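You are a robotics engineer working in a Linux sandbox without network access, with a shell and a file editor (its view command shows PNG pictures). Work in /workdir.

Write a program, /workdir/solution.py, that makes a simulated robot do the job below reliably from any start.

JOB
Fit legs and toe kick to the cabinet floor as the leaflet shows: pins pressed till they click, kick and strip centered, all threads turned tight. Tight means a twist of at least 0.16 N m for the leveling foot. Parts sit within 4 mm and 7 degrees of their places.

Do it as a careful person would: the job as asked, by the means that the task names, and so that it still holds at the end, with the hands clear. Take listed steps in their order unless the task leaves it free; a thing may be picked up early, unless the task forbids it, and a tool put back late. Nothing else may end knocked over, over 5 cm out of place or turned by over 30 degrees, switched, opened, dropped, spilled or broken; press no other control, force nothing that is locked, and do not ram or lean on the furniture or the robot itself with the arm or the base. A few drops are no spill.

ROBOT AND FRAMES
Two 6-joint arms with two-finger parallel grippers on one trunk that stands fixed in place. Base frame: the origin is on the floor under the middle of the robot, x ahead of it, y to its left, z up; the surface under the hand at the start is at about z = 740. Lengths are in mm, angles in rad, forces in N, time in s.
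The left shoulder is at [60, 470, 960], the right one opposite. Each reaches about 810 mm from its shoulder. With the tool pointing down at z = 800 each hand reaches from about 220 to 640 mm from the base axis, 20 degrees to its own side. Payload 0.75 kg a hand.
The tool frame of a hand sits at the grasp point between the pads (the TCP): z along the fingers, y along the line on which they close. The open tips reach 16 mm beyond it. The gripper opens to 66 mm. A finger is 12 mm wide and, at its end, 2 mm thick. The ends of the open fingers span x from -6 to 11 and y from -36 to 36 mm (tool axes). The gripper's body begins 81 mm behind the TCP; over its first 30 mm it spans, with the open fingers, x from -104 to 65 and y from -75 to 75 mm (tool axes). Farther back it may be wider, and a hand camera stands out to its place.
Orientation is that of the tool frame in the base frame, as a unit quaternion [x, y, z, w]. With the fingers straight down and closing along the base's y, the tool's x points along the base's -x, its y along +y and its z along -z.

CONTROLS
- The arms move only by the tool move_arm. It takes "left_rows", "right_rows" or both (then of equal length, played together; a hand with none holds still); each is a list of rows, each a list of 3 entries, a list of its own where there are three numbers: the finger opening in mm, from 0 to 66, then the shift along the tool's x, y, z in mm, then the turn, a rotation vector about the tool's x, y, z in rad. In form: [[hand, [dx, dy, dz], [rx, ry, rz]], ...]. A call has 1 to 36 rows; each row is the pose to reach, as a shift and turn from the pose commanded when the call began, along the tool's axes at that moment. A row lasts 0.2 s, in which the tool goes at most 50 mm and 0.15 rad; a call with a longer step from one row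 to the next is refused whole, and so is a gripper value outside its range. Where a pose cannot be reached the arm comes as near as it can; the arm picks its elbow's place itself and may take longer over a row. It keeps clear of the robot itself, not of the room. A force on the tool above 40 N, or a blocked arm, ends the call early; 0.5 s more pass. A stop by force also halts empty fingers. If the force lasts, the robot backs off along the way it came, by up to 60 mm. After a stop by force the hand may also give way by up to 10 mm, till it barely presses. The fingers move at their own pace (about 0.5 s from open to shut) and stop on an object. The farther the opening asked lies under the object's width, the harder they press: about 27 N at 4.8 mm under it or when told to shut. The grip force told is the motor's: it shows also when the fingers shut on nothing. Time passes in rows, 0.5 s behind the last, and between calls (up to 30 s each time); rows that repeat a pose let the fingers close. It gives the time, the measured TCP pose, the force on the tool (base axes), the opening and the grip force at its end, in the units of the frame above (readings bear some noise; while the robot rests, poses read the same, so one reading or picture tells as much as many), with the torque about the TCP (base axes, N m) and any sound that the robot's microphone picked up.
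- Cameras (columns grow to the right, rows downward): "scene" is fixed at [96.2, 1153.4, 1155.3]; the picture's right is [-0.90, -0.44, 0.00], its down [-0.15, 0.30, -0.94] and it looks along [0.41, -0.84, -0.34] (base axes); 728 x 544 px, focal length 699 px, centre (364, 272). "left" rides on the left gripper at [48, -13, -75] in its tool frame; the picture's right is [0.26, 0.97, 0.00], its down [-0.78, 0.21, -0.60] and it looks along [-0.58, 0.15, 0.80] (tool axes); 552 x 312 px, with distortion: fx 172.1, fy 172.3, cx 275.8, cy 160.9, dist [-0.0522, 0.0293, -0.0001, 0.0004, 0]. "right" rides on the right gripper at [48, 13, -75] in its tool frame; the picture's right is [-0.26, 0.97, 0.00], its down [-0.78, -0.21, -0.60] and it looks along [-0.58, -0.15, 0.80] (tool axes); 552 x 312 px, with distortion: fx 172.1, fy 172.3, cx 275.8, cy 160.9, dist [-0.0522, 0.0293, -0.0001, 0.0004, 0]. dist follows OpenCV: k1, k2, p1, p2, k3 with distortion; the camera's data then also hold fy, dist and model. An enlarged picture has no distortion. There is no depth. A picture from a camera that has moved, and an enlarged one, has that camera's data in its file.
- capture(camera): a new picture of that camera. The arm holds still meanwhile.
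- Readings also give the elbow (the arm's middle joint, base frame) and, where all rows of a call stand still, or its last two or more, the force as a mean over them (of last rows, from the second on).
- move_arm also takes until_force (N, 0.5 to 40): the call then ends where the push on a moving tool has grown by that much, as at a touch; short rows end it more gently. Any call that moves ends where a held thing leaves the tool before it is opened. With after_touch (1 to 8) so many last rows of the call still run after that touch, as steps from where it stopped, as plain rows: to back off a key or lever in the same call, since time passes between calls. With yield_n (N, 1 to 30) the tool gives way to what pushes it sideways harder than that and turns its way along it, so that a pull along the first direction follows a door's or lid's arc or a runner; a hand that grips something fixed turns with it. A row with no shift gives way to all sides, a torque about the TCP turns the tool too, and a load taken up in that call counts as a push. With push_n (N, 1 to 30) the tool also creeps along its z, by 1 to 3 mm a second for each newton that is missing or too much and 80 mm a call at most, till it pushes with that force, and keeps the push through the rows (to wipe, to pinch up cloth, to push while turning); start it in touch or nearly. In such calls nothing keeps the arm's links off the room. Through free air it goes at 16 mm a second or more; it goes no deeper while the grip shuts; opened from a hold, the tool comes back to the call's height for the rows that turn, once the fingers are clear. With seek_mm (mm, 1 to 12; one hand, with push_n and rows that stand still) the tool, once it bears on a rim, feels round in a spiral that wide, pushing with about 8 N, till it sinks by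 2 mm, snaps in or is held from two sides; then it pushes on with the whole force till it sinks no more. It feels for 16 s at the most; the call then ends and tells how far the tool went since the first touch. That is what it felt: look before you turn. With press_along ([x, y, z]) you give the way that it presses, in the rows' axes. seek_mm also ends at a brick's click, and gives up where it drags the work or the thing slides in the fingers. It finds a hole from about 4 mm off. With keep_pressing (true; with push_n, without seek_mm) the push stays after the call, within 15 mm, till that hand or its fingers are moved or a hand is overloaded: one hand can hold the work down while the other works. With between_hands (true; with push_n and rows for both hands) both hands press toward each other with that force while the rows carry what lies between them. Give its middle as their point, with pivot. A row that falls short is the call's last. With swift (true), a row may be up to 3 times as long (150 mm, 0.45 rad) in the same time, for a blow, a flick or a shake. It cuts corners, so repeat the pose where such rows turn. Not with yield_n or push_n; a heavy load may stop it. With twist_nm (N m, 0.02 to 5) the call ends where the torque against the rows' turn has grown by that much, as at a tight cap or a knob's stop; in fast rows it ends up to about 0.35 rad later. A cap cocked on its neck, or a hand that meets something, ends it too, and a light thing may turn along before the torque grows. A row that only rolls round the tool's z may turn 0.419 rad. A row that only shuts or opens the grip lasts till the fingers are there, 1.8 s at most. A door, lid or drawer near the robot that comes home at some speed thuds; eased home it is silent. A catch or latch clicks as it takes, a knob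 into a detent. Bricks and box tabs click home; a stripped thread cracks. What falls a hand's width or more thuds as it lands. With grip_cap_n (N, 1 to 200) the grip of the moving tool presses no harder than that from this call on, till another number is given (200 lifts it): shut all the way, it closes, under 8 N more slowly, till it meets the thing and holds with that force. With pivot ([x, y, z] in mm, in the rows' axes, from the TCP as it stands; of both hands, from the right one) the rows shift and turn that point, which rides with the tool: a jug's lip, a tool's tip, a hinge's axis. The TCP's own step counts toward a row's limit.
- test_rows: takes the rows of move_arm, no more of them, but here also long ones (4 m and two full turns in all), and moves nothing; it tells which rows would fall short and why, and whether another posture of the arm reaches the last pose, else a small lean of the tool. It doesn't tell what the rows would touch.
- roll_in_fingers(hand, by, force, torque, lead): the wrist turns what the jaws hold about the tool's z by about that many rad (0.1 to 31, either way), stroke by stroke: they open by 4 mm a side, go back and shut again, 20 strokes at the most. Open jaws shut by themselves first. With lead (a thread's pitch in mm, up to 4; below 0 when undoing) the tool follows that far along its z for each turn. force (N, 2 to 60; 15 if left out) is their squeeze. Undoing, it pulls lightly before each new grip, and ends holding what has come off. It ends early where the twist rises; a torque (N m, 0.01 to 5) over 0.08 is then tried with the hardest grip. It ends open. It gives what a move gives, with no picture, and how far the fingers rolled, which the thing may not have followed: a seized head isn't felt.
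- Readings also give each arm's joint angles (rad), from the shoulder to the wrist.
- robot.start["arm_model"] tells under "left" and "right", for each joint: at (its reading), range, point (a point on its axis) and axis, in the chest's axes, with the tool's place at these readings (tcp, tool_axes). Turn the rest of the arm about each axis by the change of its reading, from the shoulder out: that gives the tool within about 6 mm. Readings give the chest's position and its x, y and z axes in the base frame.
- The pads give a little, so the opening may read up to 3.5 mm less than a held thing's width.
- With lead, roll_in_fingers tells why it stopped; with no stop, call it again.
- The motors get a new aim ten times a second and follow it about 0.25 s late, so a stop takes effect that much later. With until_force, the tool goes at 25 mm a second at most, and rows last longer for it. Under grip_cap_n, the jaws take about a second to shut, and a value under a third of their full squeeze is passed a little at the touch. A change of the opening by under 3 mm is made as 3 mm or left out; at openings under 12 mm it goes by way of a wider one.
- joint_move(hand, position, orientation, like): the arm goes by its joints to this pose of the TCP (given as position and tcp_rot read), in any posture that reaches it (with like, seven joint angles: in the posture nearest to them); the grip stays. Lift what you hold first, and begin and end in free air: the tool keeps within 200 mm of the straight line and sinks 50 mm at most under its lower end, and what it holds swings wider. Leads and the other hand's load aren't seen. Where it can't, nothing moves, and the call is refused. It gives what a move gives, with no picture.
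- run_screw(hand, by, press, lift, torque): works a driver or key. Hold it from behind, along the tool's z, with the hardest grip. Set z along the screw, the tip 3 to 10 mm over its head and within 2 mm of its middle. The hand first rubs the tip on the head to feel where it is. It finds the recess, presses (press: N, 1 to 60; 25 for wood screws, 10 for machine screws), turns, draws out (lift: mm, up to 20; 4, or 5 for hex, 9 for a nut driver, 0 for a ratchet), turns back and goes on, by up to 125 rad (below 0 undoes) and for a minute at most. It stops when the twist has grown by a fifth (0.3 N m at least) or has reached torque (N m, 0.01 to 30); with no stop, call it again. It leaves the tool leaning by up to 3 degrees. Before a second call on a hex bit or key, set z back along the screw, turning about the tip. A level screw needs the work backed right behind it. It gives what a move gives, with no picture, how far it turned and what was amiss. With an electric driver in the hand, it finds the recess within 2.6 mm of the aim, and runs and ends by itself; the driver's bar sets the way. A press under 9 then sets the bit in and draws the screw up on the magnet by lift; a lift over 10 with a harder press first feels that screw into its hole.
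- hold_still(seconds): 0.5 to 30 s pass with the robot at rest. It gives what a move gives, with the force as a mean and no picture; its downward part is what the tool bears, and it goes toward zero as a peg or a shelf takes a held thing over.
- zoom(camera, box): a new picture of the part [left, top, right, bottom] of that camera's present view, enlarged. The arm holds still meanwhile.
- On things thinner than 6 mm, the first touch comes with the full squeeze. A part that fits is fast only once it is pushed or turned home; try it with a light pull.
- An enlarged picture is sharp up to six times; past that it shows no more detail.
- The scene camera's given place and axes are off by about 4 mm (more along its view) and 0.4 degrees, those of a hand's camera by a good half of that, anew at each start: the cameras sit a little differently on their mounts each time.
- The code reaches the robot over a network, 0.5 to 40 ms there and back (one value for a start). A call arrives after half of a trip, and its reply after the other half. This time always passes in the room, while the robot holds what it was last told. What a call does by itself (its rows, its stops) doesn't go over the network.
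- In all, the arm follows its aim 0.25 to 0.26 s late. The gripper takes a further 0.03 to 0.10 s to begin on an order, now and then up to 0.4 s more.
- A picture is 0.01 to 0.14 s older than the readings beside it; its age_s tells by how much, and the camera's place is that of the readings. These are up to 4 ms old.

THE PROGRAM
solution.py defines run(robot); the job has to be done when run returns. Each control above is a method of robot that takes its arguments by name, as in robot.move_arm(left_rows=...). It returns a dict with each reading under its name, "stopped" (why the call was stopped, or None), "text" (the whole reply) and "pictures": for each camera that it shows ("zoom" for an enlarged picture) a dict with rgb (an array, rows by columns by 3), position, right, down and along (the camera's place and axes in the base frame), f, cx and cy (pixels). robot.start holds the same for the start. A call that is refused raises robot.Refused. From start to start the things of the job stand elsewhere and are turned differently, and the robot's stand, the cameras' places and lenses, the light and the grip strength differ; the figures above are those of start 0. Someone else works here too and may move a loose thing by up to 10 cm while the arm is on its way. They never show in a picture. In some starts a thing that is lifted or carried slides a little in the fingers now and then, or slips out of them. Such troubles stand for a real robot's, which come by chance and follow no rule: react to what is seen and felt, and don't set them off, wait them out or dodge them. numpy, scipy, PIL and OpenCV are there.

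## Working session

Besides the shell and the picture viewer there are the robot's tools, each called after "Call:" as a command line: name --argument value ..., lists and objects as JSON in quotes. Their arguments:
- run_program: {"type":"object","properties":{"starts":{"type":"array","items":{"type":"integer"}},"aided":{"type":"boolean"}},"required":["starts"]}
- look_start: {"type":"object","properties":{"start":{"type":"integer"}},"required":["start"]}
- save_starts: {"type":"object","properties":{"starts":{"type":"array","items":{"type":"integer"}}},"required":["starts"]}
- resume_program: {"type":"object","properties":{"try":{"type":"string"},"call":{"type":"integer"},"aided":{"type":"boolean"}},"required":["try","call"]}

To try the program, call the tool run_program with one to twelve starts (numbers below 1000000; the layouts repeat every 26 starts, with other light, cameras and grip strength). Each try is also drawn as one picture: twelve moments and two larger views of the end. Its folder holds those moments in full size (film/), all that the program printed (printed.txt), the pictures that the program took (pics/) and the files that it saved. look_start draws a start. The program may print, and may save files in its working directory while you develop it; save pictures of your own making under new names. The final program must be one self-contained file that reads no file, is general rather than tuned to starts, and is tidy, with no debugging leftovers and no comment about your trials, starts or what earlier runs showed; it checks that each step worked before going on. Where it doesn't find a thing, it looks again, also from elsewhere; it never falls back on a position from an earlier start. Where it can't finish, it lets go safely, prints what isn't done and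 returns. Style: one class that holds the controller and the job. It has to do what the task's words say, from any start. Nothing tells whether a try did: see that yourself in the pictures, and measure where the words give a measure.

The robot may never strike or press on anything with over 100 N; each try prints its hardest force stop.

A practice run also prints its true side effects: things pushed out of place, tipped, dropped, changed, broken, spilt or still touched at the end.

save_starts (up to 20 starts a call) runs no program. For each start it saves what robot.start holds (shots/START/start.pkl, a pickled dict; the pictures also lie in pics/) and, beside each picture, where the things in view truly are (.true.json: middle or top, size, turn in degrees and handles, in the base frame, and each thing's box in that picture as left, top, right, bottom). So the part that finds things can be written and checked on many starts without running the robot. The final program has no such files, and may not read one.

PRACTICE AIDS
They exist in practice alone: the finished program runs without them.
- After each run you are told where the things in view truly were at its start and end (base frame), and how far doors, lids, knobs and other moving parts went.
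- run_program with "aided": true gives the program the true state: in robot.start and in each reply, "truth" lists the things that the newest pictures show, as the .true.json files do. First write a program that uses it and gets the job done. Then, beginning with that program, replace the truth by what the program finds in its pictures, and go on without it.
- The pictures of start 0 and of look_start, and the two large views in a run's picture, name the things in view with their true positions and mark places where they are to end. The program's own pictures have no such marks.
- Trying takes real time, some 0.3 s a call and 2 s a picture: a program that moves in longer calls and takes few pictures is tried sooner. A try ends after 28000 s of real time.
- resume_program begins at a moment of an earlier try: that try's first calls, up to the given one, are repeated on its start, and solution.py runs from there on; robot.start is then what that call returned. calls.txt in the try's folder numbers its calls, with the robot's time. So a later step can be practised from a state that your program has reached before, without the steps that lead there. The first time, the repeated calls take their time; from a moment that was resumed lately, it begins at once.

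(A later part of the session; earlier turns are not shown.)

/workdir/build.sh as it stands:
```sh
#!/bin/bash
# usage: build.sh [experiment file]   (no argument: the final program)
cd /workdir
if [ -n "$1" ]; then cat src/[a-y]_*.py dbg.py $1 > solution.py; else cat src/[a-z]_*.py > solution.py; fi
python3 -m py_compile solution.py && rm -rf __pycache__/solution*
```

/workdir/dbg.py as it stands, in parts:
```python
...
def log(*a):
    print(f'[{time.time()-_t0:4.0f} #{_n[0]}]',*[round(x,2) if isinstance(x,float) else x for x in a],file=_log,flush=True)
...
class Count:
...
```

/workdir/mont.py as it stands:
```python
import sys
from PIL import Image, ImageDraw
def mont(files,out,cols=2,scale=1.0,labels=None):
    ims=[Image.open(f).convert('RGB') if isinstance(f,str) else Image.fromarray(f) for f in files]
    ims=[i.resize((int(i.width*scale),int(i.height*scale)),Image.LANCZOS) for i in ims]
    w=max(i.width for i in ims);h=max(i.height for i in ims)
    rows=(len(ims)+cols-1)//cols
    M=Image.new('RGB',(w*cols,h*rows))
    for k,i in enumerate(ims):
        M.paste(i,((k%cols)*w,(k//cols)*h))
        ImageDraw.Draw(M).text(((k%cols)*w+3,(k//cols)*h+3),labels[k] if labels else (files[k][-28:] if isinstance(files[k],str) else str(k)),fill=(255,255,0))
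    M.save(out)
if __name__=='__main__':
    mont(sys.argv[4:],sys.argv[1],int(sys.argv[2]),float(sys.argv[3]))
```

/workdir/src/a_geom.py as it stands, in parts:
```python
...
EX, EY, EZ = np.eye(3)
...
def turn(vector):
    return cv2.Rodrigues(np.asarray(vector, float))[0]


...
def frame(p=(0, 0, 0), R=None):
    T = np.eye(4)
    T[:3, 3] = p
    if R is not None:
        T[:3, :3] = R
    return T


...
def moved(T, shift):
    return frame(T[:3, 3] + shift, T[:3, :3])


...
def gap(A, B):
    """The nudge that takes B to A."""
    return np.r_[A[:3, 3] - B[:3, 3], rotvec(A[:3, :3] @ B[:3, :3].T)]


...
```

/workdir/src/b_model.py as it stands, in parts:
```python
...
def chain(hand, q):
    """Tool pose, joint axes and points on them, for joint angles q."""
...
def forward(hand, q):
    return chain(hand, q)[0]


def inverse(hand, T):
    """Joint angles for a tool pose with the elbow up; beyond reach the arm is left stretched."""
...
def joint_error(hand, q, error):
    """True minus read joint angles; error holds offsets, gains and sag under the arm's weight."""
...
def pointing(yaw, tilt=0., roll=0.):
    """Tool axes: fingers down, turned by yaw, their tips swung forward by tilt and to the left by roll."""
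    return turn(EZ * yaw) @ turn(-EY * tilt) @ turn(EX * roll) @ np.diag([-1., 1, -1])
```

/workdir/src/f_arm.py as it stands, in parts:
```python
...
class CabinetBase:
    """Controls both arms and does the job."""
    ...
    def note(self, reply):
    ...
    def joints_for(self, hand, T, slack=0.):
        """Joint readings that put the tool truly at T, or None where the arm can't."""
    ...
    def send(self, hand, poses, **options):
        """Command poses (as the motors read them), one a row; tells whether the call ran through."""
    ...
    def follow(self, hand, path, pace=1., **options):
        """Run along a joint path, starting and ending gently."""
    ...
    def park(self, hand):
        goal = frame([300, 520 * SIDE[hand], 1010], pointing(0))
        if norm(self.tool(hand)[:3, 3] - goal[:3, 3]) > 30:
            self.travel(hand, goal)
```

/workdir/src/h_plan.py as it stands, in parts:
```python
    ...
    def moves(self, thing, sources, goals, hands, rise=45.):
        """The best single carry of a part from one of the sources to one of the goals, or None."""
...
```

```bash
cd /workdir; cat fr2.py; cat > fr3.py <<'E'
exec(open('dv.py').read())
def load(run):
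    f=open(f'runs/{run}/moves.pkl','rb');L=[]
    while 1:
        try:L.append(pickle.load(f))
        except EOFError:return L
L=load(sys.argv[1]);prev={}
np.set_printoptions(precision=0,formatter={'float':lambda x:'%5.0f'%x})
for n,h,cmd,q,F,tq,ok,o in L[int(sys.argv[2]):int(sys.argv[3])]:
    p=prev.get(h,q);prev[h]=q
    print(n,h[0],len(cmd),'moved',(q-p)*1e3,'lag',(cmd[-1]-q)*1e3,'F',F)
E
python3 fr3.py 018_start0 0 75
```

```text
exec(open('dv.py').read())
def load(run):
    f=open(f'runs/{run}/moves.pkl','rb');M=[]
    try:
        while 1: M.append(pickle.load(f))
    except EOFError: return M
def jac(h,q):
    T,ax,pt=chain(h,q);return np.r_[np.cross(ax,T[:3,3]-pt).T/1000,ax.T]
if __name__=='__main__':
  M=load(sys.argv[1])
  L=np.array([m[2][-1]-m[3] for m in M]);TA=np.array([-jac(m[1],m[3]).T@np.r_[m[4],m[5]] for m in M])
  for j in range(6):
    p=np.polyfit(L[:,j],TA[:,j],1);print(j,'K',p,'res',np.std(TA[:,j]-np.polyval(p,L[:,j])),'corr',np.corrcoef(L[:,j],TA[:,j])[0,1])
  for m,l,t in list(zip(M,L,TA))[:24]: print(m[0],(l*1e3).round(1),t.round(2), ((m[2][-1]-m[2][len(m[2])//2])*1e3).round())
80 l 6 moved [    0     0     0     0     0     0] lag [    2     7   -10   -25    -8    21] F [   -6    -2     1]
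81 l 3 moved [    6    52     3    -0   -53     9] lag [   -0     3     6   -20    -7    17] F [    1     1     3]
83 l 6 moved [   25  -144  -471   -33   617  -190] lag [    7   -19   -21   -18     9     8] F [    2     1    -4]
85 l 4 moved [  -53  -349   387     1   -52   -52] lag [    4   -19     8   -19    -7     5] F [    7     1     2]
87 l 6 moved [  222   370   161     4  -555   377] lag [   -2     5     5   -23    -6    19] F [    1    -0     3]
88 l 3 moved [    7    53    18     0   -56    12] lag [   -6     3     6   -18    -4    12] F [    1     0     4]
90 l 4 moved [  -19   102    20    21  -118   -28] lag [   -7     6     5   -32    -7    19] F [    1    -0     3]
91 l 1 moved [    1     0     1    -5    -4     6] lag [   -8     6     4   -27    -3    13] F [    0    -0     5]
92 l 4 moved [   -3   -87   -18   -11    96     5] lag [   -1   -18    -6   -28     3    22] F [    0     0    -6]
94 l 15 moved [  313   278  -621   -23   348 -1308] lag [   -1     4    -6   -10    -3    -1] F [   -7     3     1]
95 l 2 moved [   33    43   -70    -1    26  -143] lag [    1     2     0    -9    -4    -1] F [   -9     3     1]
96 l 3 moved [    4    35    12     3   -38     1] lag [    1     5     8    -7    -6     3] F [    1     0     3]
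98 l 2 moved [  -44  -110   212    21   -89   -78] lag [   -5   -24     7    -9    -3     4] F [    8    -3    -3]
99 l 3 moved [   -1    11    22     4   -44    -1] lag [   -0     8     3    -8    -3    10] F [    1     0     2]
100 l 5 moved [   -2    17    -4     1   -12     8] lag [    0     6     5   -10    -3     8] F [    1     0     3]
101 l 7 moved [    1    12    -3    -5    -9    -3] lag [   -0     5    11    -6    -9     9] F [    1    -0     3]
102 l 2 moved [   -0     9    -1     0    -5    -0] lag [   -4     5     5   -11   -13     4] F [   -6     0     3]
103 l 3 moved [   -0    10     1    -0    -7    -2] lag [   -3    19     4   -13    -6     6] F [   -4     2    10]
104 l 2 moved [    0    -0    -0    -0    -0     0] lag [   -3    -5    -6   -14     3     3] F [   -5     1    -1]
105 l 1 moved [    0     0    -0     0    -1     0] lag [   -3    -5    -5   -14     4     3] F [    1    -1     0]
106 l 3 moved [   -0   -65   -20    -3    84    -0] lag [   -3   -21    -9   -12     5     5] F [    0    -0    -5]
108 l 4 moved [ -268    -1   -30     1    25    29] lag [   -3    -9    -6   -15     3     7] F [   -3     0    -2]
109 l 4 moved [    2    28     5     4   -36     3] lag [   -2     3     8   -14    -4     9] F [    1     0     3]
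111 l 4 moved [  -12    74    17     9   -93   -14] lag [   -3    -0    13   -22    -9    13] F [    1     0     3]
112 l 6 moved [   11    -8    12   -11    -9    23] lag [   -2     5     6   -15    -4     9] F [    2     0     3]
113 l 6 moved [   -4     4    -3     2    -0    -9] lag [   -1     5     3   -14     0    10] F [    2    -0     3]
114 l 1 moved [    0     4     0     3     6     0] lag [   -2     1     3   -17    -6     9] F [   -0     0     3]
115 l 3 moved [   -3   -56   -18    -1    78    -3] lag [   -2   -28    -5   -20     2    10] F [    3    -0    -5]
117 l 15 moved [  760   585 -1225   -18   625  2032] lag [    1    -0     2    -5    -4     3] F [  -13    12    -0]
118 l 4 moved [    4    34    -1    -3   -27     4] lag [    1   -12    43     3   -22     4] F [    1    -1     4]
120 l 3 moved [   26  -135   282    17  -126    19] lag [    0   -47    40     1   -20     0] F [   14   -14    -4]
121 l 4 moved [    1     0    16     7   -31     1] lag [    3   -17    47    -0   -27     4] F [    2    -2     2]
122 l 6 moved [    3    -8    47    -7   -39     4] lag [    2    -5     9     3    -5    -0] F [   -5     5    -0]
123 l 6 moved [    0     8   -49     0    28    -9] lag [    1    -4    28     5   -17     5] F [    2    -1     2]
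124 l 6 moved [   -1    -1    20     2   -10    10] lag [    1    -0    17     6   -12    -1] F [    3    -2     2]
125 l 7 moved [   -1     9     2     5   -13    -2] lag [    2     2    14     2   -10    -1] F [   -6     6     4]
126 l 2 moved [   -1     6    -6     0    -3    -7] lag [   -0     1    16    -3   -15     0] F [   -2     1     3]
127 l 3 moved [    0     9     2    -2    -8     6] lag [   -3    14    25     3   -16   -10] F [    2    -3    17]
128 l 3 moved [   -0    -0    -6     2     6    -2] lag [   -2   -14    17    -2   -15    -1] F [   -9     9    -0]
129 l 1 moved [    0    -2     5    -0    -8     0] lag [   -2   -12    11    -2    -7    -1] F [    6    -7    -0]
130 l 4 moved [   -2   -32   -47     2    84    -4] lag [   -1   -43    20    -2   -11     3] F [    5    -6    -6]
132 l 13 moved [ -806 -1009  1729    19  -643  -658] lag [  -13   -11     5   -19    -3     0] F [    6     0    -4]
133 l 3 moved [   -4    45    21     3   -66    -6] lag [   -5     8     5   -17    -4    10] F [    2    -0     3]
135 l 4 moved [  -21   144     2    -5  -151   -28] lag [   -8    15     0   -37    -1    26] F [    1    -0     4]
136 l 5 moved [    7    11    -1    -5     7    32] lag [   -6     9     6   -30    -6    22] F [    1    -0     4]
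137 l 5 moved [   -2    -6    -1    -9    -1    -5] lag [   -7    12     7   -26    -8    21] F [    2    -0     4]
138 l 1 moved [    1     2    -2     0     4     4] lag [   -8    10    10   -26   -12    17] F [    1     0     5]
139 l 3 moved [   -6  -110   -16   -10   118     3] lag [   -3   -15    -7   -29    10    22] F [   -1    -1    -6]
141 l 15 moved [  494   152  -376  -129   175 -1077] lag [    3     6    -5   -13     3     4] F [   -5     3    -0]
142 l 1 moved [   19     5   -14    -2     5   -45] lag [    3     6    -6   -14     4     7] F [   -6     3     0]
143 l 3 moved [    2    45     5    -9   -42     5] lag [    5     9     9   -15    -5    15] F [    0    -0     3]
145 l 2 moved [  -28  -108   175     5   -58   -24] lag [   -5   -16    12    -5    -5    -4] F [    5    -3    -4]
146 l 3 moved [   -1    30    22    -1   -58     4] lag [   -0    10     8   -17    -5     7] F [    2    -0     3]
147 l 5 moved [   -8    22     2    -6   -24    -5] lag [    2     8     7   -16    -1    10] F [    2     1     4]
148 l 6 moved [    3    16     4    -5   -21     7] lag [    1     9     4   -14     3    10] F [    1    -0     4]
149 l 2 moved [   -0    13    -1    -3   -12     5] lag [   -2     9    -1   -13     1     8] F [   -3     2     3]
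150 l 2 moved [   -1    11     0    -2   -10     4] lag [   -2    16     5   -11    -3     8] F [   -4     2    12]
151 l 2 moved [   -0     0    -1     3     4    -9] lag [   -2    -4    -1   -14    -1    14] F [   -1     1    -2]
152 l 1 moved [   -0    -0    -1    -7     1     7] lag [   -2    -4    -0    -7    -1     7] F [   -0     0    -2]
153 l 3 moved [   -0   -99   -22    20   117   -24] lag [   -2   -16    -4    -6     4    -2] F [    0    -0    -6]
155 l 14 moved [ -687   748 -1391   132   548   824] lag [    4    -4    -9   -13     2     4] F [  -13    -3     0]
156 l 2 moved [  -78    87  -164    14    63   102] lag [   -0    -2   -13   -11     3     0] F [  -16    -5     0]
157 l 4 moved [    5    26    21     7   -35     3] lag [   -1     1    -5   -13    -1     2] F [    0     2     4]
159 l 3 moved [   -6    49     3    -3   -66   -17] lag [   -5    -9     9   -19   -16    -0] F [   -6    -2     3]
160 l 6 moved [    4   -17    32     8   -35     8] lag [    1    -0   -13   -17     7     9] F [    4     1     2]
161 l 6 moved [    4    13   -41   -10    36     5] lag [   -4    -7    12   -12   -12     4] F [    2     1     2]
162 l 1 moved [   -1    -0     8     2    -8     8] lag [   -3    -7     4   -14    -4    -4] F [   10     3     6]
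163 l 4 moved [   -3   -20   -45    -0    75     1] lag [   -2   -50     8   -20    -9     3] F [    3     0    -5]
165 l 20 moved [ 1244  -575   937   -14  -288  1013] lag [   -1     4    11     6    -3   -10] F [    0     0     3]
166 l 3 moved [   -2    39    18     9   -36    -9] lag [    5     4    13     3   -10     3] F [    1    -1     3]
168 l 3 moved [   63   107  -191     3    83    59] lag [    1     3    -4     8     4     1] F [   -5     7     1]
169 l 3 moved [   -1    35     7    10   -36     1] lag [    5     6     8     4    -0     4] F [    1    -1     3]
170 l 5 moved [    2    14    -7     2     5     2] lag [    4     5    12     3    -8     3] F [    1    -1     2]
171 l 6 moved [   -0    -3     5    -3    -8    -0] lag [    3     7     9     6    -6     2] F [    1    -1     3]
172 l 7 moved [   -4    17    -6     1    -7    -1] lag [    6     3    16     7   -12     2] F [    2    -0     3]
```

```bash
cd /workdir; cat > fr4.py <<'E'
exec(open('dv.py').read())
def load(run):
    f=open(f'runs/{run}/moves.pkl','rb');L=[]
    while 1:
        try:L.append(pickle.load(f))
        except EOFError:return L
np.set_printoptions(precision=1,suppress=True)
def gload(hand,q): return joint_error(hand,q,np.r_[np.zeros(12),np.ones(6)])
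for runs,hand in ((['013_start0','018_start0'],'left'),(['013_start0'],'right'),(['013_start5'],'left'),(['013_start5'],'right'),(['013_start10'],'left'),(['013_start2'],'left')):
    L=[m for r in runs for m in load(r) if m[1]==hand];D=[]
    for a,m in zip(L,L[1:]):
        cmd=np.array([a[2][-1],*m[2]]);q=m[3]
        if abs(m[4][2])>7 or len(m[2])<2: continue
        # direction: last monotonic stretch of command; valid if > 25 mrad
        s=np.zeros(6);ok=np.zeros(6,bool)
        for j in range(6):
            d=np.diff(cmd[:,j]);k=len(d)-1;s[j]=np.sign(d[k]);t=0
            while k>=0 and d[k]*s[j]>=0:t+=abs(d[k]);k-=1
            ok[j]=t>.03
        D.append((forward(hand,cmd[-1]),q,s,ok,gload(hand,q),cmd[-1]-cmd[-2]))
    def res(x,useD=1):
        De=frame([350,0,1000])@frame(x[:3]*useD,turn(x[3:6]*1e-3*useD))@frame([-350,0,-1000])
        return np.array([((inverse(hand,De@C)-q)*1e3-x[6:12]*s-x[12:18]*g-x[18:24]*v*10)*ok for C,q,s,ok,g,v in D])
    n=np.sum([d[3] for d in D],0)
    for useD in (0,1):
        r=least_squares(lambda x:np.r_[res(x,useD).ravel(),x*.02],np.zeros(24),loss='soft_l1',f_scale=2)
        print(runs,hand,useD,'D',r.x[:6],'play',r.x[6:12],'sag',r.x[12:18],'vel',r.x[18:24],'rms',np.sqrt((res(r.x,useD)**2).sum(0)/n))
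E
python3 fr4.py
```

```text
Traceback (most recent call last):
  File "/workdir/fr4.py", line 10, in <module>
    L=[m for r in runs for m in load(r) if m[1]==hand];D=[]
                                ~~~~^^^
  File "/workdir/fr4.py", line 3, in load
    f=open(f'runs/{run}/moves.pkl','rb');L=[]
FileNotFoundError: [Errno 2] No such file or directory: 'runs/013_start0/moves.pkl'
```

```bash
cd /workdir; ls -la runs/*/moves.pkl; sed -i "s/^for runs,hand in .*/for runs,hand in [([r],sys.argv[1]) for r in sys.argv[2:]]:/" fr4.py; python3 fr4.py left 018_start0 017_start0 016_start0
```

```text
-rw-r--r-- 1 agent agent 30130 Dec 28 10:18 runs/017_start0/moves.pkl
-rw-r--r-- 1 agent agent 53363 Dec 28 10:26 runs/018_start0/moves.pkl
['018_start0'] left 0 D [0. 0. 0. 0. 0. 0.] play [ 1.6 14.   5.2 20.8  5.3  1.2] sag [   0.    -1.3    0.9 -264.   -31.6    0. ] vel [  -0.    -2.1    4.1 -303.9   -0.    -0.8] rms [ 4.3  6.7 10.9  0.6  6.5  6.3]
['018_start0'] left 1 D [  0.4  -1.    6.9 -10.5  -8.   -0.1] play [ 2.7 12.9  4.6  6.4  2.3  2.9] sag [  0.   -1.9  -1.1 -49.9 -19.4  -0. ] vel [ -4.4   1.8   6.8 -59.6   7.5   0.3] rms [3.2 5.6 7.8 0.3 5.3 3.9]
['017_start0'] left 0 D [0. 0. 0. 0. 0. 0.] play [57.8  9.8  0.  40.4  2.6  0. ] sag [-0.  -0.8 -0.  -7.9 62.2  0. ] vel [ 6.5 32.9  0.   7.5 15.   0. ] rms [0.8 2.6 nan 0.7 1.7 nan]
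['017_start0'] left 1 D [14.3 -5.3  0.3  5.5 14.3 63. ] play [60.7  9.7 -0.  46.6  1.   0. ] sag [ 0.  -3.5  0.   0.1 14.4 -0. ] vel [ 6.7 33.6  0.   8.5 27.9  0. ] rms [0.  2.4 nan 0.  1.7 nan]/workdir/fr4.py:27: RuntimeWarning: invalid value encountered in divide
  print(runs,hand,useD,'D',r.x[:6],'play',r.x[6:12],'sag',r.x[12:18],'vel',r.x[18:24],'rms',np.sqrt((res(r.x,useD)**2).sum(0)/n))
Traceback (most recent call last):
  File "/workdir/fr4.py", line 10, in <module>
    L=[m for r in runs for m in load(r) if m[1]==hand];D=[]
                                ~~~~^^^
  File "/workdir/fr4.py", line 3, in load
    f=open(f'runs/{run}/moves.pkl','rb');L=[]
FileNotFoundError: [Errno 2] No such file or directory: 'runs/016_start0/moves.pkl'
```

```bash
cd /workdir; cp exp.py tmp/exp_sockets.py; cat > exp.py <<'E'
def run(robot):
    j=CabinetBase(Count(robot));rng=np.random.default_rng(1);out=[]
    j.park('right');h='left';a=j.arms[h]
    T=frame([330,300,1020],pointing(0))
    j.note(j.robot.joint_move(hand=h,position=T[:3,3].tolist(),orientation=Rotation.from_matrix(T[:3,:3]).as_quat().tolist()));a.command=T
    n=0
    while n<14:
        T=frame([rng.uniform(280,680),rng.uniform(0,620),rng.uniform(960,1000)],pointing(rng.uniform(-2.5,1),rng.uniform(-.6,.6)))
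        q=j.joints_for(h,T)
        if q is None: continue
        n+=1;q0=a.q;j.follow(h,[q0+(q-q0)*k/10 for k in range(1,11)])
        for k in range(6):
            s=rng.choice([-1,1],6);amp=[.04,.03,.06][k%3];pace=[.4,.15][k//3]
            j.follow(h,[q-s*amp],.6);q1=a.q
            j.follow(h,[q],pace);q2=a.q
            if k==5: j.note(j.robot.hold_still(seconds=1.))
            out.append((q,s,amp,pace,q1,q2,a.q,a.force))
    pickle.dump(out,open('lag.pkl','wb'))
E
./build.sh exp.py
```

```text
(no output)
```

Call:
run_program --starts '[0,5]'

```text
start 0: the program ran to its end; ended at 314 s after 203 calls; force stops 0; side effects: none; picture: runs/019_start0/film.png
truly, at the start (base frame, mm): cabinet floor panel middle [410.0, 203.0, 749.0], turned -94.0 degrees; leg socket middle [308.0, 474.0, 757.0], turned 5.0 degrees; square leg middle [484.0, -93.0, 791.0], turned -161.0 degrees; leg socket middle [422.0, 544.0, 757.0], turned 14.0 degrees; square leg middle [633.0, -152.0, 791.0], turned 103.0 degrees; leg socket middle [519.0, 468.0, 757.0], turned 13.0 degrees; square leg middle [473.0, -192.0, 791.0], turned -84.0 degrees; leg socket middle [630.0, 665.0, 757.0], turned 98.0 degrees; square leg middle [590.0, -90.0, 791.0], turned -6.0 degrees; toe kick clip middle [723.0, 585.0, 754.0], turned -84.0 degrees; toe kick clip middle [583.0, 562.0, 754.0], turned -179.0 degrees; toe kick middle [649.0, 125.0, 786.0], turned -84.0 degrees; sealing strip middle [577.0, 203.0, 748.0], turned -90.0 degrees; locking pin middle [521.0, 545.0, 748.0], turned -152.0 degrees; leveling foot middle [551.0, -169.0, 752.0], turned -69.0 degrees; locking pin middle [680.0, 464.0, 748.0], turned -171.0 degrees
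truly, at the end (base frame, mm): cabinet floor panel middle [410.0, 203.0, 749.0], turned -94.0 degrees; leg socket middle [308.0, 474.0, 757.0], turned 5.0 degrees; square leg middle [484.0, -93.0, 791.0], turned -161.0 degrees; leg socket middle [422.0, 544.0, 757.0], turned 14.0 degrees; square leg middle [633.0, -152.0, 791.0], turned 103.0 degrees; leg socket middle [519.0, 468.0, 757.0], turned 13.0 degrees; square leg middle [473.0, -192.0, 791.0], turned -84.0 degrees; leg socket middle [630.0, 665.0, 757.0], turned 98.0 degrees; square leg middle [590.0, -90.0, 791.0], turned -6.0 degrees; toe kick clip middle [723.0, 585.0, 754.0], turned -84.0 degrees; toe kick clip middle [583.0, 562.0, 754.0], turned -179.0 degrees; toe kick middle [649.0, 125.0, 786.0], turned -84.0 degrees; sealing strip middle [577.0, 203.0, 748.0], turned -90.0 degrees; locking pin middle [521.0, 545.0, 748.0], turned -152.0 degrees; leveling foot middle [551.0, -169.0, 752.0], turned -69.0 degrees; locking pin middle [680.0, 464.0, 748.0], turned -171.0 degrees

start 5: the program ran to its end; ended at 312 s after 203 calls; force stops 0; side effects: none; picture: runs/019_start5/film.png
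truly, at the start (base frame, mm): cabinet floor panel middle [391.0, 88.0, 749.0], turned -92.0 degrees; leg socket middle [602.0, 614.0, 757.0], turned 65.0 degrees; square leg middle [370.0, -358.0, 791.0], turned 57.0 degrees; leg socket middle [452.0, 371.0, 757.0], turned -5.0 degrees; square leg middle [474.0, -249.0, 791.0], turned -98.0 degrees; leg socket middle [549.0, 385.0, 757.0], turned -83.0 degrees; square leg middle [520.0, -296.0, 791.0], turned -89.0 degrees; leg socket middle [310.0, 584.0, 757.0], turned -157.0 degrees; square leg middle [434.0, -159.0, 791.0], turned 14.0 degrees; toe kick clip middle [658.0, 373.0, 754.0], turned 79.0 degrees; toe kick clip middle [772.0, 413.0, 754.0], turned 88.0 degrees; toe kick middle [635.0, 99.0, 786.0], turned -90.0 degrees; sealing strip middle [550.0, 65.0, 748.0], turned -90.0 degrees; locking pin middle [371.0, 421.0, 748.0], turned 120.0 degrees; leveling foot middle [317.0, -192.0, 752.0], turned -123.0 degrees; locking pin middle [320.0, 345.0, 748.0], turned -6.0 degrees
truly, at the end (base frame, mm): cabinet floor panel middle [391.0, 88.0, 749.0], turned -92.0 degrees; leg socket middle [602.0, 614.0, 757.0], turned 65.0 degrees; square leg middle [370.0, -358.0, 791.0], turned 57.0 degrees; leg socket middle [452.0, 371.0, 757.0], turned -5.0 degrees; square leg middle [474.0, -249.0, 791.0], turned -98.0 degrees; leg socket middle [549.0, 385.0, 757.0], turned -83.0 degrees; square leg middle [520.0, -296.0, 791.0], turned -89.0 degrees; leg socket middle [310.0, 584.0, 757.0], turned -157.0 degrees; square leg middle [434.0, -159.0, 791.0], turned 14.0 degrees; toe kick clip middle [658.0, 373.0, 754.0], turned 79.0 degrees; toe kick clip middle [772.0, 413.0, 754.0], turned 88.0 degrees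; toe kick middle [635.0, 99.0, 786.0], turned -90.0 degrees; sealing strip middle [550.0, 65.0, 748.0], turned -90.0 degrees; locking pin middle [371.0, 421.0, 748.0], turned 120.0 degrees; leveling foot middle [317.0, -192.0, 752.0], turned -123.0 degrees; locking pin middle [320.0, 345.0, 748.0], turned -6.0 degrees
```

```bash
cd /workdir; cat > fr5.py <<'E'
exec(open('dv.py').read())
np.set_printoptions(precision=1,suppress=True)
def gload(hand,q): return joint_error(hand,q,np.r_[np.zeros(12),np.ones(6)])
for run in sys.argv[1:]:
    O=pickle.load(open(f'runs/{run}/lag.pkl','rb'));print(run)
    q=np.array([o[0] for o in O]);s=np.array([o[1] for o in O]);lag=(q-np.array([o[5] for o in O]))*1e3;G=np.array([gload('left',x) for x in q]);slow=np.array([o[3]<.2 for o in O]);amp=np.array([o[2] for o in O])
    print('creep',np.abs(np.array([o[6]-o[5] for o in O])[5::6]*1e3).mean(0))
    for j in range(6):
        A=np.c_[np.ones(len(q)),G[:,j],s[:,j],s[:,j]*abs(G[:,j]),s[:,j]*slow,s[:,j]*(amp-.043)/.02]
        x=np.linalg.lstsq(A,lag[:,j],rcond=None)[0];r=lag[:,j]-A@x
        w=r.reshape(14,6);print(j,'const,G,s,s|G|,s*slow,s*amp',x,'Grange',G[:,j].min().round(1),G[:,j].max().round(1),'rms',r.std().round(1),'within',(w-w.mean(1,keepdims=True)).std().round(1))
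    for o,l,ss in list(zip(O,lag,s))[:12]: print(ss,l)
E
python3 fr5.py 019_start0 019_start5
```

```text
019_start0
creep [0.6 1.1 2.  0.4 1.6 0.4]
0 const,G,s,s|G|,s*slow,s*amp [ 0.4 -0.   2.9  0.  -0.3 -0.3] Grange 0.0 0.0 rms 1.9 within 1.6
1 const,G,s,s|G|,s*slow,s*amp [-1.8 -2.1  6.4  0.9  0.2 -0.3] Grange 3.5 10.1 rms 2.7 within 2.4
2 const,G,s,s|G|,s*slow,s*amp [-0.4 -2.1 29.  -5.3 -4.4  0.4] Grange 3.6 4.1 rms 4.2 within 3.9
3 const,G,s,s|G|,s*slow,s*amp [  0.7 -11.7   2.7   2.6  -0.7  -0.1] Grange -0.3 0.3 rms 2.4 within 2.0
4 const,G,s,s|G|,s*slow,s*amp [ 0.1 -6.7  3.4  0.6 -0.3  0.4] Grange -0.3 0.1 rms 3.2 within 2.8
5 const,G,s,s|G|,s*slow,s*amp [ 0.8  0.   2.4  0.  -1.1 -0.2] Grange 0.0 0.0 rms 2.9 within 2.7
[ 1 -1 -1  1 -1 -1] [  0.  -33.6 -13.7   2.1  -3.2  -3.9]
[ 1  1 -1 -1  1  1] [  1.3  -5.3 -13.4  -2.6   1.2   1.3]
[ 1  1  1 -1 -1  1] [ 3.4 -9.3  4.7 -2.8 -4.8  2.3]
[-1 -1 -1 -1  1 -1] [ -2.9 -37.1 -11.5  -0.6   0.   -3.1]
[-1 -1  1 -1  1 -1] [ -2.1 -33.8  -1.   -0.5   3.1  -2.4]
[-1  1 -1 -1 -1 -1] [ -3.1  -6.2 -12.5  -2.7  -3.9   0.9]
[-1  1 -1  1  1  1] [ -3.1  -2.9 -15.2   1.    5.7   1.9]
[-1 -1  1  1  1 -1] [ -3.1 -20.2  -1.3   1.    6.1  -1. ]
[-1 -1 -1  1  1  1] [ -5.7 -21.1 -16.    6.9   4.8   5.4]
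[-1  1  1 -1 -1  1] [-2.6 -1.7 -4.2 -0.2  0.6  0.5]
[1 1 1 1 1 1] [ 1.6 -3.2 -1.7  5.   4.5  5.7]
[-1 -1  1  1 -1  1] [ -5.3 -23.2  -1.2   3.   -2.9  -0.3]
019_start5
creep [0.5 1.  1.7 0.6 1.1 0.7]
0 const,G,s,s|G|,s*slow,s*amp [-0.4 -0.   2.5  0.  -0.9  0.2] Grange 0.0 0.0 rms 1.8 within 1.7
1 const,G,s,s|G|,s*slow,s*amp [-2.1 -2.1  6.2  0.9 -0.1  0.4] Grange 3.5 10.1 rms 3.5 within 3.3
2 const,G,s,s|G|,s*slow,s*amp [ 9.4 -4.6 22.4 -4.4 -0.9 -1.2] Grange 3.6 4.1 rms 6.4 within 6.2
3 const,G,s,s|G|,s*slow,s*amp [  0.7 -12.3   3.1   1.4   0.1  -1.2] Grange -0.3 0.3 rms 1.9 within 1.7
4 const,G,s,s|G|,s*slow,s*amp [ 0.8 -2.6 -1.2 15.3  2.4  0.8] Grange -0.3 0.1 rms 4.1 within 3.7
5 const,G,s,s|G|,s*slow,s*amp [ 0.3  0.   3.7  0.  -1.4  0.3] Grange 0.0 0.0 rms 2.8 within 2.5
[ 1 -1 -1  1 -1 -1] [  6.2 -30.3 -16.9   2.4   1.6   1.2]
[ 1  1 -1 -1  1  1] [ 5.  -8.3 -9.6 -4.4 -0.8  6.8]
[ 1  1  1 -1 -1  1] [  0.7   3.1 -13.   -0.7   5.3   3.7]
[-1 -1 -1 -1  1 -1] [ -2.8 -31.6 -11.   -4.6   2.   -2.9]
[-1 -1  1 -1  1 -1] [ -0.6 -33.6  -2.9  -4.6   2.9   1.3]
[-1  1 -1 -1 -1 -1] [ 0.8 -8.2 -9.7 -2.7 -7.7  2.5]
[-1  1 -1  1  1  1] [ -4.8   0.7 -18.    7.    5.9   0.3]
[-1 -1  1  1  1 -1] [ -2.1 -22.8  -1.4   6.8   1.8  -6. ]
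[-1 -1 -1  1  1  1] [ -4.6 -21.9 -12.9   5.1   3.4  -0.6]
[-1  1  1 -1 -1  1] [ 0.6 -0.3 -4.1 -3.9  1.   7.7]
[1 1 1 1 1 1] [ 0.  -5.  -0.6  5.   2.1 -0.9]
[-1 -1  1  1 -1  1] [ -5.  -23.6   0.5   3.   -5.3   2. ]
```

```bash
cd /workdir; cat > fr6.py <<'E'
exec(open('dv.py').read())
np.set_printoptions(precision=1,suppress=True)
for run in sys.argv[1:]:
    O=pickle.load(open(f'runs/{run}/lag.pkl','rb'));print(run)
    for o in O[5::6]: print(o[1],'lag*s',(o[0]-o[5])*1e3*o[1],'creep*s',(o[6]-o[5])*1e3*o[1],gap(forward('left',o[6]),forward('left',o[5]))[:3], o[0][2].round(2))
E
python3 fr6.py 019_start0 019_start5; tail -3 runs/019_start0/calls.txt | cut -c1-300
```

```text
019_start0
[-1  1 -1 -1 -1 -1] lag*s [ 3.1 -6.2 12.5  2.7  3.9 -0.9] creep*s [ 0.5  1.4  2.5  0.1 -0.1  0.2] [ 0.5  0.4 -0. ] 1.27
[-1 -1  1  1 -1  1] lag*s [ 5.3 23.2 -1.2  3.   2.9 -0.3] creep*s [3.9 0.2 0.7 2.  0.5 0.1] [-0.4  0.7 -0.1] 1.89
[-1 -1  1  1  1 -1] lag*s [-2.3 19.4 -2.1  0.6  6.  -3. ] creep*s [-0.8  0.6  0.7  0.2  2.8 -0.6] [-0.8 -0.1  0.1] 2.09
[-1 -1 -1 -1 -1 -1] lag*s [ 0.9 28.2 13.2  3.8  4.1  1.1] creep*s [0.7 1.2 0.7 0.3 0.4 0.5] [0.3 0.2 0.5] 1.64
[-1  1  1  1 -1  1] lag*s [ 1.9 -3.8  1.8  3.   3.   3.5] creep*s [-0.1  0.3  3.4  0.   1.7  0. ] [-0.6  0.  -1.1] 1.97
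[ 1  1  1 -1  1 -1] lag*s [ 4.1 -3.5 -7.9  2.   8.6 -1.8] creep*s [-0.1  3.2 -4.   0.   4.9  0.1] [-0.2  0.1 -0.5] 0.74
[ 1  1  1 -1  1  1] lag*s [ 6.8 -1.6 -1.6  6.7  6.4  4.8] creep*s [-0.1  2.1 -1.5 -0.2  3.3 -0.5] [-0.2  0.  -0.3] 2.05
[-1 -1  1  1  1  1] lag*s [  1.8  31.5 -11.5   1.7   9.1  -1.5] creep*s [-0.6  1.2  2.1  0.   2.2  0.8] [-0.8  0.4  0. ] 0.92
[ 1 -1  1  1  1 -1] lag*s [  3.2  32.3 -19.6   5.8   8.5  -0.3] creep*s [ 0.  -0.4 -3.2  0.1  1.7 -0.6] [0.1 0.  0.7] 0.46
[ 1 -1  1  1  1  1] lag*s [ 1.6 36.6 -0.2  8.7  1.3  2.1] creep*s [0.4 1.4 2.2 2.  0.2 0.4] [-0.8  0.1  0.1] 1.03
[ 1 -1  1 -1  1  1] lag*s [ 3.  29.9 -5.2 -0.5  6.5  7.5] creep*s [-0.   1.6  2.2  0.  -0.7 -0.1] [-0.4 -0.1  0.1] 1.28
[ 1  1  1 -1  1 -1] lag*s [ 1.9 -3.9 -2.7  2.2  0.7  1.3] creep*s [ 0.4  0.6  0.2 -0.3  1.3  0.3] [-0.3 -0.1 -0.4] 1.6
[ 1  1 -1  1 -1 -1] lag*s [ 2.7 -2.8 15.7  6.3  2.6  0.1] creep*s [ 0.3  0.7  1.7 -0.3 -0.7 -0.8] [ 0.3 -0.1  0.2] 1.72
[-1 -1 -1 -1  1 -1] lag*s [ 1.1 27.6 10.9 -0.4  0.4  1.3] creep*s [ 0.5  0.2  2.7  0.2  2.  -0. ] [0.3 0.3 0.8] 1.72
019_start5
[-1  1 -1 -1 -1 -1] lag*s [-0.8 -8.2  9.7  2.7  7.7 -2.5] creep*s [ 0.1  0.8  1.3  0.  -0.5  0. ] [0.2 0.1 0. ] 1.27
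[-1 -1  1  1 -1  1] lag*s [ 5.  23.6  0.5  3.   5.3  2. ] creep*s [ 2.2  1.3  1.5  2.   1.2 -0.2] [-0.3  0.2  0. ] 1.89
[-1 -1  1  1  1 -1] lag*s [ 3.9 18.8 -2.3  7.5  5.7 -1. ] creep*s [ 3.3 -0.   0.9  3.2  0.9  1.2] [-0.3  0.2 -0.1] 2.09
[-1 -1 -1 -1 -1 -1] lag*s [ 2.2 26.7  9.8  5.5  2.8  0.9] creep*s [ 0.2  0.4  0.8  0.1 -0.1  0.2] [0.2 0.  0.3] 1.64
[-1  1  1  1 -1  1] lag*s [-0.5  1.3 -7.3 -3.  -3.1  6.9] creep*s [-0.3 -0.   1.1 -0.1  1.   0.5] [-0.1 -0.1 -0.3] 1.97
[ 1  1  1 -1  1 -1] lag*s [  1.6  -1.7 -18.9   2.    3.8   2.7] creep*s [ 0.   1.7 -2.3 -0.   2.6  2. ] [-0.1  0.  -0.2] 0.74
[ 1  1  1 -1  1  1] lag*s [ 1.9 -0.2 -0.4  2.6  1.6  5. ] creep*s [-0.1 -0.   1.  -0.   0.  -0.1] [-0.3  0.  -0.3] 2.05
[-1 -1  1  1  1  1] lag*s [ 1.7 34.7 -8.8  1.7 -0.4  5.8] creep*s [-0.  -0.  -1.7 -0.   1.6  1.6] [-0.   0.   0.5] 0.92
[ 1 -1  1  1  1 -1] lag*s [  2.4  29.  -26.1   3.9   9.9   0.1] creep*s [ 0.2  3.7  6.  -0.3 -4.1  1.3] [ 0.  -0.1  0.3] 0.46
[ 1 -1  1  1  1  1] lag*s [ 1.7 33.7 -5.9  1.7  3.2  7.2] creep*s [ 0.1  0.7  0.2 -0.   0.5  0.1] [-0.1  0.1  0.3] 1.03
[ 1 -1  1 -1  1  1] lag*s [ 0.3 30.8 -3.7  2.8  9.  -0.3] creep*s [-0.3  1.7  2.9  0.1 -1.1 -0.5] [-0.5  0.  -0. ] 1.28
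[ 1  1  1 -1  1 -1] lag*s [-0.  -3.7 -4.5  0.5  2.   6.3] creep*s [ 0.6 -0.3  2.4  2.8 -1.6 -1.8] [-0.2  0.1 -0.4] 1.6
[ 1  1 -1  1 -1 -1] lag*s [ 2.2 -3.8 12.7  9.5  5.7  5.3] creep*s [ 0.   0.8  1.5 -0.2 -0.6 -0.4] [ 0.3 -0.   0.1] 1.72
[-1 -1 -1 -1  1 -1] lag*s [ 3.8 29.2  8.6 -0.8  1.5  2.2] creep*s [ 0.3  3.1 -0.   0.1  0.1  0.3] [-0.1  0.1  1. ] 1.72
201 310.6 s move_arm
202 312.7 s move_arm
203 314.2 s hold_still
```

```bash
cd /workdir; cat > exp.py <<'E'
from scipy.optimize import nnls
def gload(hand,q): return joint_error(hand,q,np.r_[np.zeros(12),np.ones(6)])
def run(robot):
    j=CabinetBase(Count(robot));rng=np.random.default_rng(2);out=[]
    j.park('right');h='left';a=j.arms[h]
    T=frame([330,300,1020],pointing(0))
    j.note(j.robot.joint_move(hand=h,position=T[:3,3].tolist(),orientation=Rotation.from_matrix(T[:3,:3]).as_quat().tolist()));a.command=T
    n=0;np.set_printoptions(precision=1,formatter={'float':lambda x:'%4.1f'%x})
    while n<12:
        T=frame([rng.uniform(280,520),rng.uniform(-50,380),rng.uniform(900,930)],pointing(rng.uniform(-2.5,1),rng.uniform(-.6,.6)))
        q=j.joints_for(h,T);top=j.joints_for(h,moved(T,EZ*15))
        if q is None or top is None: continue
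        n+=1;q0=a.q;j.follow(h,[q0+(top-q0)*k/10 for k in range(1,11)])
        G=gload(h,q);sag=np.array([0,-2.3,-2.2,-12,-6,0])*G*1e-3;play=(np.array([2.7,6.3,7,3,3.5,2.5])+[0,.9,0,0,0,0]*abs(G))*1e-3
        s=np.where(q-top<-.002,-1,1);way=s*np.maximum(abs(q-top),.012)
        _,ax,pt=chain(h,q);J=np.cross(ax,T[:3,3]-pt).T
        for mode in range(3):
            cmd=q+sag+s*(play-np.array([2.5,3,4,3,3,3])*1e-3)
            j.follow(h,[q-way+sag-s*play],.4);j.follow(h,[q-way+sag+s*play,cmd],.4);E=[J@(q-a.q)]
            for k in range(3):
                err=q-a.q
                if mode==0: d=np.where(err*s>0,err,0)
                else:
                    W=np.r_[J*[[1],[1],[.2]],np.eye(6)*40];d=s*nnls(W*s,W@err)[0]*(1 if mode==1 else .7)
                cmd=cmd+d;j.send(h,[forward(h,cmd)]*(1+(mode>0)));E.append(J@(q-a.q))
            q2=j.joints_for(h,moved(T,-EZ*4));j.send(h,[forward(h,cmd+(q2-q)*k/2) for k in (1,2)]);E.append(J@(q2-a.q))
            log(n,mode,*E);out.append((mode,E))
    for m in range(3): print(m,np.sqrt((np.array([e for k,e in out if k==m])[:,:,:2]**2).sum(2).mean(0)).round(2).tolist())
E
./build.sh exp.py
```

```text
(no output)
```

Call:
run_program --starts '[5]'

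```text
start 5: the program ran to its end; ended at 262 s after 236 calls; force stops 0; side effects: none; picture: runs/020_start5/film.png
truly, at the start (base frame, mm): cabinet floor panel middle [391.0, 88.0, 749.0], turned -92.0 degrees; leg socket middle [602.0, 614.0, 757.0], turned 65.0 degrees; square leg middle [370.0, -358.0, 791.0], turned 57.0 degrees; leg socket middle [452.0, 371.0, 757.0], turned -5.0 degrees; square leg middle [474.0, -249.0, 791.0], turned -98.0 degrees; leg socket middle [549.0, 385.0, 757.0], turned -83.0 degrees; square leg middle [520.0, -296.0, 791.0], turned -89.0 degrees; leg socket middle [310.0, 584.0, 757.0], turned -157.0 degrees; square leg middle [434.0, -159.0, 791.0], turned 14.0 degrees; toe kick clip middle [658.0, 373.0, 754.0], turned 79.0 degrees; toe kick clip middle [772.0, 413.0, 754.0], turned 88.0 degrees; toe kick middle [635.0, 99.0, 786.0], turned -90.0 degrees; sealing strip middle [550.0, 65.0, 748.0], turned -90.0 degrees; locking pin middle [371.0, 421.0, 748.0], turned 120.0 degrees; leveling foot middle [317.0, -192.0, 752.0], turned -123.0 degrees; locking pin middle [320.0, 345.0, 748.0], turned -6.0 degrees
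truly, at the end (base frame, mm): cabinet floor panel middle [391.0, 88.0, 749.0], turned -92.0 degrees; leg socket middle [602.0, 614.0, 757.0], turned 65.0 degrees; square leg middle [370.0, -358.0, 791.0], turned 57.0 degrees; leg socket middle [452.0, 371.0, 757.0], turned -5.0 degrees; square leg middle [474.0, -249.0, 791.0], turned -98.0 degrees; leg socket middle [549.0, 385.0, 757.0], turned -83.0 degrees; square leg middle [520.0, -296.0, 791.0], turned -89.0 degrees; leg socket middle [310.0, 584.0, 757.0], turned -157.0 degrees; square leg middle [434.0, -159.0, 791.0], turned 14.0 degrees; toe kick clip middle [658.0, 373.0, 754.0], turned 79.0 degrees; toe kick clip middle [772.0, 413.0, 754.0], turned 88.0 degrees; toe kick middle [635.0, 99.0, 786.0], turned -90.0 degrees; sealing strip middle [550.0, 65.0, 748.0], turned -90.0 degrees; locking pin middle [371.0, 421.0, 748.0], turned 120.0 degrees; leveling foot middle [317.0, -192.0, 752.0], turned -123.0 degrees; locking pin middle [320.0, 345.0, 748.0], turned -6.0 degrees
0 [1.72, 0.84, 1.08, 1.26, 1.16]
1 [1.74, 0.64, 0.91, 1.02, 1.04]
2 [1.58, 0.69, 0.66, 0.8, 0.81]
```

```bash
cd /workdir; cat runs/020_start5/printed.txt;  cut -c12- runs/020_start5/log.txt | head -24
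```

```text
0 [1.72, 0.84, 1.08, 1.26, 1.16]
1 [1.74, 0.64, 0.91, 1.02, 1.04]
2 [1.58, 0.69, 0.66, 0.8, 0.81]
1 0 [-1.7  0.2 -2.6] [-0.1 -0.2  0.6] [ 1.6 -0.6  4.6] [ 1.7 -0.6  4.6] [ 1.3  0.2  1.6]
1 1 [-2.2 -0.4 -2.6] [ 0.2  0.3  0.2] [ 0.3  0.2  0.4] [ 0.4  0.2  0.6] [ 0.6  0.1  0.3]
1 2 [-1.7  0.3 -3.4] [-0.0 -0.4  0.4] [ 0.9  0.3  1.5] [ 1.0  0.2  1.6] [ 0.6  0.5 -0.2]
2 0 [-0.7 -0.3 -3.5] [-0.9  0.1 -0.5] [ 0.3  0.7  1.5] [ 0.3  0.6  1.7] [ 0.3  0.7  0.9]
2 1 [-1.2 -0.7 -1.5] [-0.4  0.2  1.1] [ 0.6 -0.9  5.3] [ 0.3 -0.6  4.7] [ 0.0 -0.2  1.0]
2 2 [-1.1 -0.4 -3.1] [ 0.1  0.6 -0.5] [ 0.1  0.6 -0.3] [ 1.1 -0.2  1.7] [ 0.5 -0.0 -0.4]
3 0 [-1.0 -1.3 -1.9] [ 0.1  0.9  0.2] [ 0.2  1.0  0.4] [ 1.0  0.5  2.1] [ 0.9  0.6 -0.1]
3 1 [-1.6 -1.4 -2.3] [ 0.6  0.1  0.1] [ 0.6 -0.0  0.8] [ 0.9  0.5  1.9] [-0.1  1.3 -0.2]
3 2 [-1.2 -1.0 -2.6] [-0.8 -1.0 -0.2] [ 0.3  1.2  1.0] [ 0.4  1.3  1.3] [ 0.2  1.2 -0.0]
4 0 [-0.8 -0.8 -2.4] [-0.3 -0.1  0.5] [-0.4  0.4  1.3] [ 0.3 -0.3  2.7] [ 0.5  0.7  1.4]
4 1 [-0.3 -1.1 -2.8] [ 0.3  0.2  0.4] [ 0.4  0.1  1.7] [ 0.5  0.1  1.7] [-0.2  0.7  0.0]
4 2 [-0.6 -0.6 -2.2] [ 0.3 -0.2  1.7] [ 0.3 -0.2  1.8] [ 0.3 -0.2  1.9] [-0.4  0.5 -0.8]
5 0 [-0.6 -0.2 -3.8] [-0.2 -0.1  0.9] [-0.2 -0.1  1.2] [-0.1 -0.1  1.4] [-0.5  0.3  0.8]
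5 1 [-0.8  0.0 -3.5] [-0.6 -0.1 -0.2] [-0.3 -0.4  1.6] [-0.2 -0.4  1.9] [-0.3 -0.4  2.2]
5 2 [-0.2 -0.4 -4.5] [-0.6  0.4 -1.2] [-0.2  0.1  2.5] [-0.2  0.1  2.6] [ 0.4 -0.1  2.2]
 6 0 [-0.5 -0.5 -0.5] [-0.2 -0.4 -0.0] [-0.4  0.0  0.5] [ 1.0  1.0  1.1] [ 0.1  1.5 -0.2]
 6 1 [-1.2  0.2 -1.5] [-0.7  0.1 -0.0] [ 0.4 -0.2  1.4] [ 1.1 -0.4  2.3] [ 0.4 -0.1  0.3]
 6 2 [-1.2 -0.2 -1.4] [ 0.7  0.2  0.6] [ 0.7  0.3  0.7] [ 0.7  0.2  0.8] [-1.1  0.7 -0.7]
 7 0 [-2.4  0.4 -2.9] [ 0.4 -1.8  3.0] [ 2.3 -1.0  2.9] [ 2.3 -0.8  2.9] [ 1.6 -0.5  1.3]
 7 1 [-1.5 -1.1 -2.5] [-0.4  0.2  0.3] [-0.3  0.2  0.5] [ 0.9  0.0  1.7] [ 1.4  0.7  0.2]
 7 2 [-1.0 -1.4 -3.1] [-0.4 -0.1 -0.4] [-0.3 -0.2 -0.2] [-0.1  0.0  0.6] [-0.6  0.4 -0.2]
 8 0 [-1.3 -1.3 -3.2] [-0.4 -0.1  0.1] [-0.1  0.1  1.2] [ 0.7  1.0  1.7] [ 0.7  0.9  1.7]
 8 1 [ 0.2 -1.0 -2.9] [-0.5 -0.3  1.2] [ 0.8  1.9  1.2] [ 0.8  1.9  1.4] [ 0.5  1.7  0.9]
 8 2 [-1.5 -0.5 -2.2] [-0.1  0.6 -0.6] [ 0.0  0.6 -0.3] [ 0.8  0.4  0.9] [ 0.7  0.3  0.6]
```

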